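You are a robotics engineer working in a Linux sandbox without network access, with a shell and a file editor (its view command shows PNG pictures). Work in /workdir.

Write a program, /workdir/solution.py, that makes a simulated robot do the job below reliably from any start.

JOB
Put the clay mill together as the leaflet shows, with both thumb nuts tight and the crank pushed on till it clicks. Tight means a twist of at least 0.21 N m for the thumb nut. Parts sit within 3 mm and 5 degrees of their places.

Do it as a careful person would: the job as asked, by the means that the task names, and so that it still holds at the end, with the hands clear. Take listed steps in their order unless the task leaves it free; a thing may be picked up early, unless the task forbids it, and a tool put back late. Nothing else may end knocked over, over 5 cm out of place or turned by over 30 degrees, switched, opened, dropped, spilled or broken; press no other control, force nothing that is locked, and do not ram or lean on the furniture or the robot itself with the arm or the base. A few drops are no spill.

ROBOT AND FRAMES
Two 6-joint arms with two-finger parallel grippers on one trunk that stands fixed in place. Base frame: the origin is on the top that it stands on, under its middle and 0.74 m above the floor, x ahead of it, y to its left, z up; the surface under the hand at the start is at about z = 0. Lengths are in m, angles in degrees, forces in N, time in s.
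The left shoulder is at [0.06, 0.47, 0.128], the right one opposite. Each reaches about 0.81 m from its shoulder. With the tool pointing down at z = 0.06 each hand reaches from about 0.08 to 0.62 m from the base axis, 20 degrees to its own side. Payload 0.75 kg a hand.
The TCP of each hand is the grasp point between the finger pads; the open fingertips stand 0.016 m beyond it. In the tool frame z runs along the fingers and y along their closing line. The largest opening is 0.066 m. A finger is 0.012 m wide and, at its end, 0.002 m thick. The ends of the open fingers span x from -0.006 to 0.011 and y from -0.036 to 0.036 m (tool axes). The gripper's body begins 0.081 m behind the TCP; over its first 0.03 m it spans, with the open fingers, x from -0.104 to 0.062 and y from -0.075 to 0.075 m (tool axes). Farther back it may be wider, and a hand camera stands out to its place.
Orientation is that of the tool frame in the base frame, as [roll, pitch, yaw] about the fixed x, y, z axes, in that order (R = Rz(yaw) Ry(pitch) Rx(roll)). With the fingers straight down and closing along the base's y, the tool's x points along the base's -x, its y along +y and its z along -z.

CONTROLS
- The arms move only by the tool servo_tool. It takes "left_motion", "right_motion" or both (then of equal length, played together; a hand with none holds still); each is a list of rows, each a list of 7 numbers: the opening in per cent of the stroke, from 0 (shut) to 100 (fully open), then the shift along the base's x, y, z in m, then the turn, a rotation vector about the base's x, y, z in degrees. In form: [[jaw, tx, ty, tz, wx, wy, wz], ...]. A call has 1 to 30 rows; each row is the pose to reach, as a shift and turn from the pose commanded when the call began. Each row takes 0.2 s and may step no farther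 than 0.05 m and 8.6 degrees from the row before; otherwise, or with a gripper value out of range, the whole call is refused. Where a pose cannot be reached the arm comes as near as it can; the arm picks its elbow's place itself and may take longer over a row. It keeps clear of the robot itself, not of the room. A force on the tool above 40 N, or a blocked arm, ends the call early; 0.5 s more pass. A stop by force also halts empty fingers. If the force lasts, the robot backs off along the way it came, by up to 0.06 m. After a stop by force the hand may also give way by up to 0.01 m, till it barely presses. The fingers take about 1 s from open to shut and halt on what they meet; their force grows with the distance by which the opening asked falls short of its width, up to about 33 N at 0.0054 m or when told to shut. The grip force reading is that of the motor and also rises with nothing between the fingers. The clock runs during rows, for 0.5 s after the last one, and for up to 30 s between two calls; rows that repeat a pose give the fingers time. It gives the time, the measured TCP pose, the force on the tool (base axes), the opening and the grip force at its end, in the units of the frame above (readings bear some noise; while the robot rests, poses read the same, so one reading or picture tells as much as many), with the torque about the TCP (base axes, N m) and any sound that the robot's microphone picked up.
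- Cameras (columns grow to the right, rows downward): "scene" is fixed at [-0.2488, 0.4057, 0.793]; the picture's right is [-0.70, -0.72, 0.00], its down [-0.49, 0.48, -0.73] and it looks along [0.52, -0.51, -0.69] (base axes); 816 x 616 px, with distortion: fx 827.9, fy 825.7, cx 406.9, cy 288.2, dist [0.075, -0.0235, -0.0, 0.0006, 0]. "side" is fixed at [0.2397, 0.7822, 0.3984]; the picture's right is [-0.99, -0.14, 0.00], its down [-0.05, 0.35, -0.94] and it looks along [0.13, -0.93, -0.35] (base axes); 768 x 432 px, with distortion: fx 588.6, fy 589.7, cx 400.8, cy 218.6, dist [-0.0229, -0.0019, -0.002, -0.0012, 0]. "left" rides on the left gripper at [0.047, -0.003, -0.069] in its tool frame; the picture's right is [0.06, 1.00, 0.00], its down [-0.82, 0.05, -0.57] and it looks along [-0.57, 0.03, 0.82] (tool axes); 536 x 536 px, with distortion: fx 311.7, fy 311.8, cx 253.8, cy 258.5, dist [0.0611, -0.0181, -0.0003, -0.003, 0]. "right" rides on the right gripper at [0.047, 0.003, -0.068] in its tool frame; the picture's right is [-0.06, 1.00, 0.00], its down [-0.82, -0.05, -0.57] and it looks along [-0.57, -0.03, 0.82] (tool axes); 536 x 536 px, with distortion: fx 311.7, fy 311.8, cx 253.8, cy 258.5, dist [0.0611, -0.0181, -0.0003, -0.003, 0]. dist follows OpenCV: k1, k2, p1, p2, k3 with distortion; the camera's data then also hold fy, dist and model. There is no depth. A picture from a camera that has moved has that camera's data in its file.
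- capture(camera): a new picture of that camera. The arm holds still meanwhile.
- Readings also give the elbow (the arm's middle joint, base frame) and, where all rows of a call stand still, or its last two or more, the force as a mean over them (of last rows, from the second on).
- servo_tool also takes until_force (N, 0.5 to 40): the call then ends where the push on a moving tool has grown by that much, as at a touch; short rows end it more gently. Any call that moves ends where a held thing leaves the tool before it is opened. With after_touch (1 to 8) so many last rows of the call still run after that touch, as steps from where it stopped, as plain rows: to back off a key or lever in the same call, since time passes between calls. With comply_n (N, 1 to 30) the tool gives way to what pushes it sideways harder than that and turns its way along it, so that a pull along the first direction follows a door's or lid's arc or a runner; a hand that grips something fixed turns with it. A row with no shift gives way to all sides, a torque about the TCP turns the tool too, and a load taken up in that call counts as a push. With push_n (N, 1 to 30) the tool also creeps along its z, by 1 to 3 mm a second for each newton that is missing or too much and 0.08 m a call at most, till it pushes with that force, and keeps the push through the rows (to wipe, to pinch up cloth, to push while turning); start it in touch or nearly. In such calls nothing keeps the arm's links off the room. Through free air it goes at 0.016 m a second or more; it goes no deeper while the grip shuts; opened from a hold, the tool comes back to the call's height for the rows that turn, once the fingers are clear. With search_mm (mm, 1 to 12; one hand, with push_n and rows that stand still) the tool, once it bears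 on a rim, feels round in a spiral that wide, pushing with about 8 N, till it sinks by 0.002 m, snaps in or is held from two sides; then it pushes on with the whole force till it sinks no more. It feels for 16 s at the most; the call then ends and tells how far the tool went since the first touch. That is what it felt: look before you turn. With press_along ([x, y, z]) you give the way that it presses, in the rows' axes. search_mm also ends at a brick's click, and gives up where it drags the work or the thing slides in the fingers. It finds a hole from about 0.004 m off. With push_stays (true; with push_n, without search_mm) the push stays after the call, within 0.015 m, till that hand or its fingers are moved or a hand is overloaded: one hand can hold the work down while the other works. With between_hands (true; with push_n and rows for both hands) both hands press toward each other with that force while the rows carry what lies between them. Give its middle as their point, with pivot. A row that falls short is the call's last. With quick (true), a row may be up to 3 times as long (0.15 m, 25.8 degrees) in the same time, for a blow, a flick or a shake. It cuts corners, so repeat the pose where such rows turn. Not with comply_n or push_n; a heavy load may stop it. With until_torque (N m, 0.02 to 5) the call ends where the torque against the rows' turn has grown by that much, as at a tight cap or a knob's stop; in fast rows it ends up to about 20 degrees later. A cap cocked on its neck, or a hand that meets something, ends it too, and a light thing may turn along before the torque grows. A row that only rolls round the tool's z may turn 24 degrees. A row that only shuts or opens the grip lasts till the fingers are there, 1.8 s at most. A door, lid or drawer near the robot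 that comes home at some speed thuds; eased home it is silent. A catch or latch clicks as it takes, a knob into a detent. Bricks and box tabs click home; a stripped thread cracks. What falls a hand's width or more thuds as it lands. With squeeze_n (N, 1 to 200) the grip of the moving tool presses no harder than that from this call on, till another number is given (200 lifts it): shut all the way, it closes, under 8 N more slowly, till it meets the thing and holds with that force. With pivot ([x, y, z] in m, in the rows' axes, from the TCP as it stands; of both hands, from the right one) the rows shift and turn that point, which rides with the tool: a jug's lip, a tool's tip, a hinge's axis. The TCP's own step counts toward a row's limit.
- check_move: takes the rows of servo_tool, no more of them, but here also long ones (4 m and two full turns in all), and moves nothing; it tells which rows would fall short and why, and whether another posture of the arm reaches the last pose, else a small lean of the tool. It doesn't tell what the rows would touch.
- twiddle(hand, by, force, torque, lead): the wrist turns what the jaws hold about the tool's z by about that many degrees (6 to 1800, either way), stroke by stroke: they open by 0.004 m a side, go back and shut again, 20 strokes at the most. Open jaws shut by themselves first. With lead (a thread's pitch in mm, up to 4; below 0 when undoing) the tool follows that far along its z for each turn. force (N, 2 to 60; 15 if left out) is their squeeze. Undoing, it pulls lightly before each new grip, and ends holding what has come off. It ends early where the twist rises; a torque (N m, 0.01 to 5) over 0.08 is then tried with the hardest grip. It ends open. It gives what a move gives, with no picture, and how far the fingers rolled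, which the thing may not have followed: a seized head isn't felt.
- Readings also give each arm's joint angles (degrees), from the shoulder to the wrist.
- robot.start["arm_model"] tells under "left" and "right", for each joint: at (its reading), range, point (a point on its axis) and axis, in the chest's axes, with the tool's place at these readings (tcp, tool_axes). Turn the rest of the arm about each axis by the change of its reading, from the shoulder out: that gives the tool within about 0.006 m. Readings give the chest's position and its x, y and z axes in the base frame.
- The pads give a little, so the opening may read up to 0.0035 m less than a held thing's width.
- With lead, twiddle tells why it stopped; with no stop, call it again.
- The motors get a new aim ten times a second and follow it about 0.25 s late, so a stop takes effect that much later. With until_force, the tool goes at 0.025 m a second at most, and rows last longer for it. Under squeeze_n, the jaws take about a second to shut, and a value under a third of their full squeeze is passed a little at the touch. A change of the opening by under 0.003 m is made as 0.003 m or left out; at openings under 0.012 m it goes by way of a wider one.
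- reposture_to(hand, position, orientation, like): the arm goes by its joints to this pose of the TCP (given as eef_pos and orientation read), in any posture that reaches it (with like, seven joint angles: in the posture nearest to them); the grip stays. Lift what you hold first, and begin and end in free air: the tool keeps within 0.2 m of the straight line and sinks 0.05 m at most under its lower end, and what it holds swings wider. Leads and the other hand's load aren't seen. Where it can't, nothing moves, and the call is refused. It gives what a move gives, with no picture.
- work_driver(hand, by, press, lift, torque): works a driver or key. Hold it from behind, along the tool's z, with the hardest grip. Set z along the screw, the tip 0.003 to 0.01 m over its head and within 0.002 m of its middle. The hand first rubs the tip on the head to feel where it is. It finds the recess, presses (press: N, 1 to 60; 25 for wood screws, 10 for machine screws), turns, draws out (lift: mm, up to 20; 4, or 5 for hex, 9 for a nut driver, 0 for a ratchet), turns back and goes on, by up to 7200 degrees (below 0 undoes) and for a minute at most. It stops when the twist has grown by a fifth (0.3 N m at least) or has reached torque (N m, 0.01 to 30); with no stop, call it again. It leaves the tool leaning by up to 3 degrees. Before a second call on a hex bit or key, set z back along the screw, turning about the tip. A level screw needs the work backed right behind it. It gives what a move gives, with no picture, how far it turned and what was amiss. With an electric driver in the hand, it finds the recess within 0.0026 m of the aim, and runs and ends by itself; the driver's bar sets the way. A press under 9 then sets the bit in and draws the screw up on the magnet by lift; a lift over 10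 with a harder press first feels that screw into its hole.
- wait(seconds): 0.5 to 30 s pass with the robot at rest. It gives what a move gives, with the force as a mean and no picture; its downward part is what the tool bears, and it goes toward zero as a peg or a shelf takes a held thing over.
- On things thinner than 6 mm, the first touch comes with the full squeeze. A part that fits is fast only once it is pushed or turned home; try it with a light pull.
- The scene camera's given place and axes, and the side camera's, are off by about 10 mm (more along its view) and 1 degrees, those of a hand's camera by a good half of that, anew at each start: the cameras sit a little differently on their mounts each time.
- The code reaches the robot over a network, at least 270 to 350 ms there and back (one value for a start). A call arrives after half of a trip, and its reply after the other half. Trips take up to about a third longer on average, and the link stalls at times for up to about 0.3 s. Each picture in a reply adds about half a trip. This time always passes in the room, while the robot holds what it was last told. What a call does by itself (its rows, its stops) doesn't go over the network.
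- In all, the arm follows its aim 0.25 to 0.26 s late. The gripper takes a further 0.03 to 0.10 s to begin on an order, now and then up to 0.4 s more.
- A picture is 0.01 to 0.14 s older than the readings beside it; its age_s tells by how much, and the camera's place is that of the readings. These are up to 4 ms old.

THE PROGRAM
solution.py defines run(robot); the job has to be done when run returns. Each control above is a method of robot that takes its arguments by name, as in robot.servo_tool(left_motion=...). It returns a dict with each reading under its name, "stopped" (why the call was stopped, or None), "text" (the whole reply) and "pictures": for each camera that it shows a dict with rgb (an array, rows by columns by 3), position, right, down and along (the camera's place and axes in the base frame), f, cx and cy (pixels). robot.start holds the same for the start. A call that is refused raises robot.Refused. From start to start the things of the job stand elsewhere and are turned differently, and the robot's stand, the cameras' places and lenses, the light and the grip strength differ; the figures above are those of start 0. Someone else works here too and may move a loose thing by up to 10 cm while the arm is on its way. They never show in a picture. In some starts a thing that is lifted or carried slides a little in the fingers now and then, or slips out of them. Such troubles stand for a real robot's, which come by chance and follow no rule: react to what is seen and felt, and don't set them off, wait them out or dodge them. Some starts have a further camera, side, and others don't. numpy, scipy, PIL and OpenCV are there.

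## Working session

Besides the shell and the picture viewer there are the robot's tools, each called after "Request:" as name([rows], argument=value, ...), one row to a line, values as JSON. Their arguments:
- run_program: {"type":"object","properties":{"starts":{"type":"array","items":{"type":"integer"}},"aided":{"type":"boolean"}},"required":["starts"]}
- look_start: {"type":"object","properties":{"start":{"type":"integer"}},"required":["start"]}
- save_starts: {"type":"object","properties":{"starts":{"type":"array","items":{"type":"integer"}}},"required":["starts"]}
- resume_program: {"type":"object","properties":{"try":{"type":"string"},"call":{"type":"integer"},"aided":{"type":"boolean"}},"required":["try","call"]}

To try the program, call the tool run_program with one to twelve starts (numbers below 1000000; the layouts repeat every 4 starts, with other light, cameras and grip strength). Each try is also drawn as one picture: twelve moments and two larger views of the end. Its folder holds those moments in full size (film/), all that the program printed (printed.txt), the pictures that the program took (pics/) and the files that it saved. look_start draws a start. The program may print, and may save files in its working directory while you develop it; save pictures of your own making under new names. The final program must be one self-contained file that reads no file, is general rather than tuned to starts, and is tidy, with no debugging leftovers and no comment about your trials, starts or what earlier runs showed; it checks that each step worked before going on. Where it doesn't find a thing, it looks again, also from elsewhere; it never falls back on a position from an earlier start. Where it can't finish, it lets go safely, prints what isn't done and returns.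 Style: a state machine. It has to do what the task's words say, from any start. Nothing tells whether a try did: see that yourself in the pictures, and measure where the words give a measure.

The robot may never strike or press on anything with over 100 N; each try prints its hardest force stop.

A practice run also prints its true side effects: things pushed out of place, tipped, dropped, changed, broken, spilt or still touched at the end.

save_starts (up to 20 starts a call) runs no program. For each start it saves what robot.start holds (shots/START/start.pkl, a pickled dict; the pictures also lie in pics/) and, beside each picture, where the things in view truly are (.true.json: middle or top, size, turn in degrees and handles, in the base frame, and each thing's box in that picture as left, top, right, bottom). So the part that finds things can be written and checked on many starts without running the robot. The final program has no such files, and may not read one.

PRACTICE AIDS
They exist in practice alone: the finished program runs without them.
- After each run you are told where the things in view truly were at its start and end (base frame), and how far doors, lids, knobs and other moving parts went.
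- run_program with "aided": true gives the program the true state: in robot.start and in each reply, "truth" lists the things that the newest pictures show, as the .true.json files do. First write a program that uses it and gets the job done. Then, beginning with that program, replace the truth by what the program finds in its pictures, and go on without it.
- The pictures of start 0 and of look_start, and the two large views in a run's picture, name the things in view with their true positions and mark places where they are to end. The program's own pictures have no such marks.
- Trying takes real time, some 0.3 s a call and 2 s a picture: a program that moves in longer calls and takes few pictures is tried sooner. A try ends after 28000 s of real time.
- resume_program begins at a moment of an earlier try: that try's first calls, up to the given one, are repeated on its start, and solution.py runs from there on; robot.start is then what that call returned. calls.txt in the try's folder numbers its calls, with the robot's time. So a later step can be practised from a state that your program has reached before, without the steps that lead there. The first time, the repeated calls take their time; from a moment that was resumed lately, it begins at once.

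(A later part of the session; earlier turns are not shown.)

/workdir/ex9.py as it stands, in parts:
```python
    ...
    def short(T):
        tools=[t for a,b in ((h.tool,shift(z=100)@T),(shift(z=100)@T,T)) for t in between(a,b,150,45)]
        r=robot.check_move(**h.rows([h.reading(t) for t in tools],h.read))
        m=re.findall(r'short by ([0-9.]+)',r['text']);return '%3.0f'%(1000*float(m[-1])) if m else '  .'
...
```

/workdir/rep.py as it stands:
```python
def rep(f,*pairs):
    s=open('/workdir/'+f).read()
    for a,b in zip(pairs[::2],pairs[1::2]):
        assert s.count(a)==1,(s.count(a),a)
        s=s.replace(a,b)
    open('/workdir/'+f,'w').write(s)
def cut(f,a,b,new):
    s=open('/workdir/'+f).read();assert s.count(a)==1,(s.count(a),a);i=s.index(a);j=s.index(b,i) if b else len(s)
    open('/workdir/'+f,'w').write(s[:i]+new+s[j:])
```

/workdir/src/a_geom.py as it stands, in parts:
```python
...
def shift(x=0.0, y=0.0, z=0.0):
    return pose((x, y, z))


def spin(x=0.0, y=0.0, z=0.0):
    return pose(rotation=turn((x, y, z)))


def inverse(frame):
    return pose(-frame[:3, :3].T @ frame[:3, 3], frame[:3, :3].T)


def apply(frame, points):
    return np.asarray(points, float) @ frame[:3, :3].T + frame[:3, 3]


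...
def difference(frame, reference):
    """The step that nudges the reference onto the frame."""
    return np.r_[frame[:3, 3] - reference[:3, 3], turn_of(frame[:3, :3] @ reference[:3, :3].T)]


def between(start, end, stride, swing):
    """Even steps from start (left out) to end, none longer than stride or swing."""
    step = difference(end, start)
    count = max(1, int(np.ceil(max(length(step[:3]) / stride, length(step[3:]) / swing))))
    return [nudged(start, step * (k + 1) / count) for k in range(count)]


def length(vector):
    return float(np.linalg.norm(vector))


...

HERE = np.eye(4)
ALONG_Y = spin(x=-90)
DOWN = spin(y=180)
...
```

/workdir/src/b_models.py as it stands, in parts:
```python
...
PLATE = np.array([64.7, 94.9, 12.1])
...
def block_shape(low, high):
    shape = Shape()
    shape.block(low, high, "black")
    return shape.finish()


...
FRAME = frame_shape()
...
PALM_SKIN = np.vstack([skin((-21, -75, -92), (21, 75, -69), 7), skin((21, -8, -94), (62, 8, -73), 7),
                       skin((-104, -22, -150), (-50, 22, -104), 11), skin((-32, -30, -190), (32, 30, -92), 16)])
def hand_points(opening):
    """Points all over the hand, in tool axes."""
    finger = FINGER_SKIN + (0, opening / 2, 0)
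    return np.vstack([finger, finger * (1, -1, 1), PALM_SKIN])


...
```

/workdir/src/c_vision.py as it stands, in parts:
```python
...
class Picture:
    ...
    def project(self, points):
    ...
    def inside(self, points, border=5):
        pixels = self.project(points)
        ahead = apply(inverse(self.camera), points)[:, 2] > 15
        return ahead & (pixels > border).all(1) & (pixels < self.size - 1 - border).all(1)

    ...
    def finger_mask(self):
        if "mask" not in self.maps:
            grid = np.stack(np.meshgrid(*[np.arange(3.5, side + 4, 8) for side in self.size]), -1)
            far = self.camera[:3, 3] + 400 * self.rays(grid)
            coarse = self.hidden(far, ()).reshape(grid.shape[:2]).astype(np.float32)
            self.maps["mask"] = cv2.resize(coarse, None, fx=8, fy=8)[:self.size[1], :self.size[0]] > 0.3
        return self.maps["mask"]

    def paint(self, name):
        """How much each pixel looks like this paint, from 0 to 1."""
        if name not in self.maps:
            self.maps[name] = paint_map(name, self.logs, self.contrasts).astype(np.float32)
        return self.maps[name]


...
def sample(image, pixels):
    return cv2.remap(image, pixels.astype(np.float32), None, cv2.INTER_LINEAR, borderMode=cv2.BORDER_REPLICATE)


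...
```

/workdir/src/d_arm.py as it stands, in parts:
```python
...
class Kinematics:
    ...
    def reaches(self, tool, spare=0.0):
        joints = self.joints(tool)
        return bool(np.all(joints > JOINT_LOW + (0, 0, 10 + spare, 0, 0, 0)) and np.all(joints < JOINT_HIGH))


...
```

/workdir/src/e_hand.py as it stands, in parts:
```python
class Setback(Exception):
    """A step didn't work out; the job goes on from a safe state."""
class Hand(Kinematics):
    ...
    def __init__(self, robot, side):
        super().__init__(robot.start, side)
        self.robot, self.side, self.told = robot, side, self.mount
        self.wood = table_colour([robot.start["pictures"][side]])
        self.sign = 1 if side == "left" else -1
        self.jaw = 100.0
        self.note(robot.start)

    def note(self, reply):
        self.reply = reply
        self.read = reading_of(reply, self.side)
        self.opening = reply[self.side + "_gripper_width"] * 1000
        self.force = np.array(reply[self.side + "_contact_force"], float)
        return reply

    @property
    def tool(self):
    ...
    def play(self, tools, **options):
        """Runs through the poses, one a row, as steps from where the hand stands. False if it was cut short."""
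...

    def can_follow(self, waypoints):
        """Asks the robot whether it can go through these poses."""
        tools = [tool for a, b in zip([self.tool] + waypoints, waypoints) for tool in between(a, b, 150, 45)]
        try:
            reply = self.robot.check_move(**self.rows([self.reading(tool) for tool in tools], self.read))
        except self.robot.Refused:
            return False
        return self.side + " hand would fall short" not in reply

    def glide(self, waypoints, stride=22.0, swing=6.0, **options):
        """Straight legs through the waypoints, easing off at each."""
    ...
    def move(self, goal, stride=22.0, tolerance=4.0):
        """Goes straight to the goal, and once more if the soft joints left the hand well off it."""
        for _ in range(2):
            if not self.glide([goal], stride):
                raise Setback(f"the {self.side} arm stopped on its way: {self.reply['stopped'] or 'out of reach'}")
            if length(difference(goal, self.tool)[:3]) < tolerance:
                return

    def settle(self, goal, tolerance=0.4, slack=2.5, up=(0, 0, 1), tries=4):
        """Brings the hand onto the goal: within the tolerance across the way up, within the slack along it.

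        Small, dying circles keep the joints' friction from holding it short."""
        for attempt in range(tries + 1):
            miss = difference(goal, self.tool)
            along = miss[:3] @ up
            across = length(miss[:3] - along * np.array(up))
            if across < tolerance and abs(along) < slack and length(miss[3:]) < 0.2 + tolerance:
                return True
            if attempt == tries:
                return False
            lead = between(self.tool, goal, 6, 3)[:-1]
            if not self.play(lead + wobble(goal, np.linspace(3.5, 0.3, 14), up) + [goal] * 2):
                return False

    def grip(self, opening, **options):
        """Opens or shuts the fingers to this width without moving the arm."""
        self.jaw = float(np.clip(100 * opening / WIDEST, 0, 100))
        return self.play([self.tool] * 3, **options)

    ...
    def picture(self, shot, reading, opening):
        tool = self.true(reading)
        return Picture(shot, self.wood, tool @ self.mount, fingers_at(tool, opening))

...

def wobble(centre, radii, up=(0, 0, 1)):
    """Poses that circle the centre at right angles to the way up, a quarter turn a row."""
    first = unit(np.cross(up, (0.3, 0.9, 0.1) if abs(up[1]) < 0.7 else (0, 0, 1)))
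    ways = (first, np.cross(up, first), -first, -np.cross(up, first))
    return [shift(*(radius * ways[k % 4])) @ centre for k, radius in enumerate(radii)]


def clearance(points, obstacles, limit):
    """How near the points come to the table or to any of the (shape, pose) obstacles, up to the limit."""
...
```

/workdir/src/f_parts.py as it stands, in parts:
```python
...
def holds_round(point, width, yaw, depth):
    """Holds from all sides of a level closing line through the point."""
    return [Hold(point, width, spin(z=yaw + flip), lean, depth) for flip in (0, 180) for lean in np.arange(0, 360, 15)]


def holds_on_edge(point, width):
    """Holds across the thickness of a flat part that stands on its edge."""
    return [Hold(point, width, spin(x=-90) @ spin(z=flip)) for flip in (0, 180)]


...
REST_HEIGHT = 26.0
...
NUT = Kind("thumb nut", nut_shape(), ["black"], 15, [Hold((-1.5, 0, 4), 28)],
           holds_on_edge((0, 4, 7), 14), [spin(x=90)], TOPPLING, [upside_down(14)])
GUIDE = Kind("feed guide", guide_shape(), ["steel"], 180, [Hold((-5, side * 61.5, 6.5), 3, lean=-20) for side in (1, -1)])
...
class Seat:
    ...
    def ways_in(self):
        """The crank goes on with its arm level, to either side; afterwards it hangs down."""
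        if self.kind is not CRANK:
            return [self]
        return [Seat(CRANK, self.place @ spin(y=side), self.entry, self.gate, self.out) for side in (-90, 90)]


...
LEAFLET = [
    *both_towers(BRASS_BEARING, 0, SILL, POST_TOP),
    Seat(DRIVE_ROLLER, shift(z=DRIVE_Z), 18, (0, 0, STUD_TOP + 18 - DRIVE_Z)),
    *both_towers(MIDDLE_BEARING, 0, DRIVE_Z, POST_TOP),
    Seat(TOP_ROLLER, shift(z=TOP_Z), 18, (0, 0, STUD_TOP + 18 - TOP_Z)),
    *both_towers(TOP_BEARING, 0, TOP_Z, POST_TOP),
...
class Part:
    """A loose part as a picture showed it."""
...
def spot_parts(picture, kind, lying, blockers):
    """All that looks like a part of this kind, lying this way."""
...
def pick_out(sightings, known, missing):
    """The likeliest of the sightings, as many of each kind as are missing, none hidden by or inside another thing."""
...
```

```bash
cd /workdir; python - <<'E'
from rep import *
rep('src/f_parts.py','''           holds_on_edge((0, 4, 7), 14), [spin(x=90)]''','''           holds_round((0, 0, 7), 28, 0, 4) + holds_on_edge((0, 4, 7), 14), [spin(x=90)]''')
rep('src/e_hand.py','''        self.jaw = 100.0
''','''        self.jaw, self.clicked = 100.0, False
''','''        self.force = np.array(reply[self.side + "_contact_force"], float)
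''','''        self.force = np.array(reply[self.side + "_contact_force"], float)
        self.twist = reply[self.side + "_wrist_torque"][2]
        self.clicked |= any(sound in str(reply.get("heard")) for sound in ("snap", "click"))
''')
cut('src/e_hand.py','    def settle(','    def grip(','''    def is_at(self, goal, tolerance, slack, up=UP):
        """Whether the hand is at the goal: within the tolerance across the way up, within the slack along it."""
        miss = difference(goal, self.tool)
        along = miss[:3] @ up
        return length(miss[:3] - along * up) < tolerance and abs(along) < slack and length(miss[3:]) < 0.2 + tolerance

    def settle(self, goal, tolerance, slack, up=UP, tries=4):
        """Brings the hand onto the goal. Small, dying circles keep the joints' friction from holding it short."""
        for attempt in range(tries):
            patience = 1 + 0.25 * attempt
            if self.is_at(goal, patience * tolerance, patience * slack, up):
                return
            lead = between(self.tool, goal, 6, 3)[:-1]
            self.must(self.play(lead + wobble(goal, np.linspace(3.5, 0.3, 14), up) + [goal] * 2))

''')
rep('src/e_hand.py','''            if not self.glide([goal], stride):
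                raise Setback(f"the {self.side} arm stopped on its way: {self.reply['stopped'] or 'out of reach'}")
''','''            self.must(self.glide([goal], stride))
''','''    def can_follow(''','''    def must(self, played):
        if not played:
            raise Setback(f"the {self.side} arm stopped on its way: {self.reply['stopped'] or 'out of reach'}")

    def can_follow(''','def wobble(centre, radii, up=(0, 0, 1)):','def wobble(centre, radii, up=UP):')
rep('src/a_geom.py','HERE = np.eye(4)\n','HERE, UP = np.eye(4), np.array([0, 0, 1.0])\n')
E
cat > src/g_plan.py <<'E'


# ---------------------------------------------------------------------------
# The bench: what stands where, and which hand takes which part how
# ---------------------------------------------------------------------------

HOVER, FINGER_GAP = 55.0, 8.0
TABLE_GRID = np.array([(x, y, 0) for x in range(60, 570, 10) for y in range(-560, 570, 10)], float)
ROBOT_FEET = [(block_shape((-70, -70, 0), (70, 70, 60)), shift(60, y)) for y in (-470, 470)]
ROBOT_FEET += [(block_shape((-55, -55, 0), (55, 55, 60)), HERE), (block_shape((-35, -35, 0), (35, 35, 700)), HERE)]
ROLLER_REST = block_shape((-30, -56, -REST_HEIGHT), (30, 56, 2))


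class Move:
    """One part taken by one hand, for a seat or for another place on the table."""

    def __init__(self, hand, part, symmetry, hold, ease):
        self.hand, self.part, self.symmetry, self.hold, self.ease = hand, part, symmetry, hold, ease
        self.seat, self.spots = None, []

    @property
    def origin(self):
        return self.part.place @ self.symmetry

    @property
    def tool(self):
        return self.origin @ self.hold.tool


class Bench:
    """What is known of the table and the things on it."""

    def __init__(self, hands, frame):
        self.hands, self.frame = hands, frame
        self.loose, self.fitted, self.doubted, self.rests = [], [], [], []
        self.bare = np.zeros(len(TABLE_GRID), bool)
        self.failures = Counter()

    def assembly(self, frame=None):
        frame = self.frame if frame is None else frame
        return [(FRAME, frame)] + [(seat.kind.shape, frame @ seat.place) for seat in self.fitted]

    def things(self, without=None):
        return self.assembly() + [(part.kind.shape, part.place) for part in self.loose if part is not without]

    def obstacles(self, without=None):
        return self.things(without) + ROBOT_FEET + [(ROLLER_REST, place) for place in self.rests]

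    def missing(self):
        """How many parts of each kind are neither fitted nor known to lie somewhere."""
        return Counter(seat.kind for seat in LEAFLET) - Counter(thing.kind for thing in self.loose + self.fitted)

    def on_plate(self, point):
        return bool(np.all(np.abs(apply(inverse(self.frame), point)[:2]) < PLATE[:2]))

    def spot(self, picture, fallen):
        """What the picture shows of the missing parts; fallen ones may lie any way up, and on the frame's plate."""
        self.note_bare(picture)
        for kind in self.missing():
            for floor in (0, PLATE[2]) if fallen else (0,):
                for lying in kind.lyings if fallen else kind.lyings[:1]:
                    for part in spot_parts(picture, kind, shift(z=floor) @ lying, self.things()):
                        if self.on_plate(part.middle) == bool(floor):
                            yield part

    def likeliest(self, sightings, least):
        """The sightings that are best taken for the missing parts; those that proved false before count less."""
        def doubts(part):
            return sum(other.kind is part.kind and length(other.middle - part.middle) < 25 for other in self.doubted)

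        weighed = [Part(part.kind, part.place, part.score * 0.6 ** doubts(part), part.eye) for part in sightings]
        return pick_out([part for part in weighed if part.score > least], self.things() + ROBOT_FEET, self.missing())

    def note_bare(self, picture):
        near = np.flatnonzero(picture.inside(TABLE_GRID) & (np.linalg.norm(TABLE_GRID - picture.camera[:3, 3], axis=1) < 550))
        if len(near):
            wood = np.where(picture.finger_mask(), np.float32(0), picture.paint("wood"))
            self.bare[near] |= sample(wood, picture.project(TABLE_GRID[near])[None])[0] > 0.5

    def take_up(self, part):
        self.loose.remove(part)
        if part.kind.rolls and abs(part.place[2, 3] - REST_HEIGHT) < 3:
            self.rests.append(part.place)
        else:
            self.bare |= np.linalg.norm(TABLE_GRID[:, :2] - part.middle[:2], axis=1) < part.kind.shape.reach + 10

    def lay_down(self, part):
        self.loose.append(part)
        self.rests = [place for place in self.rests if length(place[:3, 3] - part.place[:3, 3]) > 10]

    def ease(self, hand, tool, width, obstacles):
        """How well the hand can come down to this pose on the table: the higher the better, None if it can't."""
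        if tool[2, 2] > -0.62:
            return None
        way = [tool @ shift(z=-back) for back in (0, 20, HOVER)]
        points, palm = hand_points(width + 2 * FINGER_GAP), apply(tool, PALM_SKIN)
        if apply(tool, points)[:, 2].min() < 0.5 or palm[:, 2].min() < 8:
            return None
        if not all(hand.reaches(step, 3) for step in way + [shift(z=HOVER) @ tool]):
            return None
        room = min(clearance(apply(step, points), obstacles, 16) for step in way)
        if room < 4:
            return None
        joints = hand.joints(tool)
        from_shoulder = np.linalg.norm(palm[palm[:, 2] < 135, :2] - hand.shoulder[:2], axis=1).min(initial=999)
        return (room - 25 * (1 + tool[2, 2]) - 0.03 * abs(joints[5]) - 0.15 * max(0, 65 - joints[2])
                - 0.3 * max(0, palm[:, 0].max() - 540) - 0.3 * max(0, 130 - from_shoulder))

    def fetches(self, hand, parts, holds):
        """All ways for the hand to take one of the parts."""
        moves = []
        for part in parts:
            others = self.obstacles(part)
            for hold in holds:
                for symmetry in part.kind.symmetries:
                    ease = self.ease(hand, part.place @ symmetry @ hold.tool, hold.width, others)
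                    if ease is not None:
                        moves.append(Move(hand, part, symmetry, hold, ease - 6 * self.failures[hand, hold, id(symmetry)]))
        return moves

    def fitters(self, seat):
        """The hands and holds that reach the seat, with how much the elbow has to spare; the best first."""
        found = []
        for way in seat.ways_in():
            for hand in self.hands:
                for hold in seat.kind.holds:
                    tools = [self.frame @ place @ hold.tool for place in (way.place, shift(*way.gate) @ way.place)]
                    if tools[0][2, 2] < 0 and all(hand.reaches(tool, 4) for tool in tools + [shift(z=12) @ tools[1]]):
                        joints = hand.joints(tools[1])
                        found.append((hand, hold, way, 0.3 * min(joints[2], 80) - 0.03 * abs(joints[5])))
        return sorted(found, key=lambda entry: -entry[3])

    def direct_moves(self, seat, parts):
        moves = []
        for hand, hold, way, spare in self.fitters(seat):
            for move in self.fetches(hand, parts, [hold]):
                move.seat, move.ease = way, move.ease + spare
                moves.append(move)
        return sorted(moves, key=lambda move: -move.ease)

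    def free_spots(self, hands, part):
        """Bare places on the table that all these hands reach, the roomiest and handiest first."""
        kind, obstacles, spots = part.kind, self.obstacles(part), []
        for x, y, _ in TABLE_GRID[(TABLE_GRID[:, :2] % 20 == 0).all(1) & (TABLE_GRID[:, 0] < 470)]:
            above = shift(x, y, 90) @ DOWN
            elbows = [hand.joints(above)[2] for hand in hands]
            under = np.hypot(TABLE_GRID[:, 0] - x, TABLE_GRID[:, 1] - y) < kind.shape.reach + 12
            if min(elbows) > 34 and max(elbows) < 125 and self.bare[under].mean() > 0.95:
                room = clearance(np.array([(x, y, 6.0)]), obstacles, kind.shape.reach + 60) - kind.shape.reach
                if room > 12:
                    detour = length(part.middle[:2] - (x, y)) + length(self.frame[:2, 3] - (x, y))
                    spots.append((0.3 * room + 0.5 * min(*elbows, 70) - 0.02 * detour, x, y))
        return [shift(x, y) for _, x, y in sorted(spots, reverse=True)[:40]]

    def set_downs(self, move, lying, fitter=None, fitting=None):
        """Places where the hand can put a part so held; from there the fitter, if any, can take it with its hold."""
        hand, hold, kind = move.hand, move.hold, move.part.kind
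        obstacles, found = self.obstacles(move.part), []
        middle = apply(lying, kind.shape.middle)
        for spot in self.free_spots({hand, fitter or hand}, move.part):
            for yaw in range(0, 360, 30):
                place = spot @ spin(z=yaw) @ shift(-middle[0], -middle[1]) @ lying
                putting = self.ease(hand, place @ hold.tool, hold.width, obstacles)
                if putting is not None:
                    takings = [self.ease(fitter, place @ symmetry @ fitting.tool, fitting.width, obstacles)
                               for symmetry in kind.symmetries[::1 + len(kind.symmetries) // 12]] if fitter else [putting]
                    taking = max((ease for ease in takings if ease is not None), default=None)
                    if taking is not None:
                        turning = abs(hand.joints(place @ hold.tool)[5] - hand.joints(move.tool)[5])
                        found.append((min(putting, taking) + 0.2 * (putting + taking) - 0.01 * turning, place))
            if len(found) > 40:
                break
        return [place for _, place in sorted(found, key=lambda entry: -entry[0])]

    def table_moves(self, seat, parts):
        """Moves that bring a part to where, and how, a hand can take it for its seat, or else a step toward that."""
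        kind = seat.kind
        for lying in [kind.upright] + kind.halfway:
            holds = [hold for hold in kind.holds + kind.spare if (lying @ hold.tool)[2, 2] < -0.62]
            wrong = [part for part in parts if lying is kind.upright or part.place[2, 2] < 0.5]
            moves = [move for hand in self.hands for move in self.fetches(hand, wrong, holds)
                     if lying is kind.upright or move.origin[2, :3] @ lying[2, :3] < 0.9]
            tried = set()
            for move in sorted(moves, key=lambda move: -move.ease - 4 * (move.hold in kind.holds)):
                if len(tried) < 12 and (move.hand, move.hold, move.part) not in tried:
                    tried.add((move.hand, move.hold, move.part))
                    takers = [fitter[:2] for fitter in self.fitters(seat)] if lying is kind.upright else [()]
                    move.spots = next(filter(None, (self.set_downs(move, lying, *taker) for taker in takers)), [])
                    if move.spots:
                        yield move

    def moves(self, seat):
        """The moves that serve the seat, the best first."""
        parts = [part for part in self.loose if part.kind is seat.kind]
        yield from self.direct_moves(seat, parts)[:10]
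        yield from self.table_moves(seat, parts)
E
```

```text
(no output)
```

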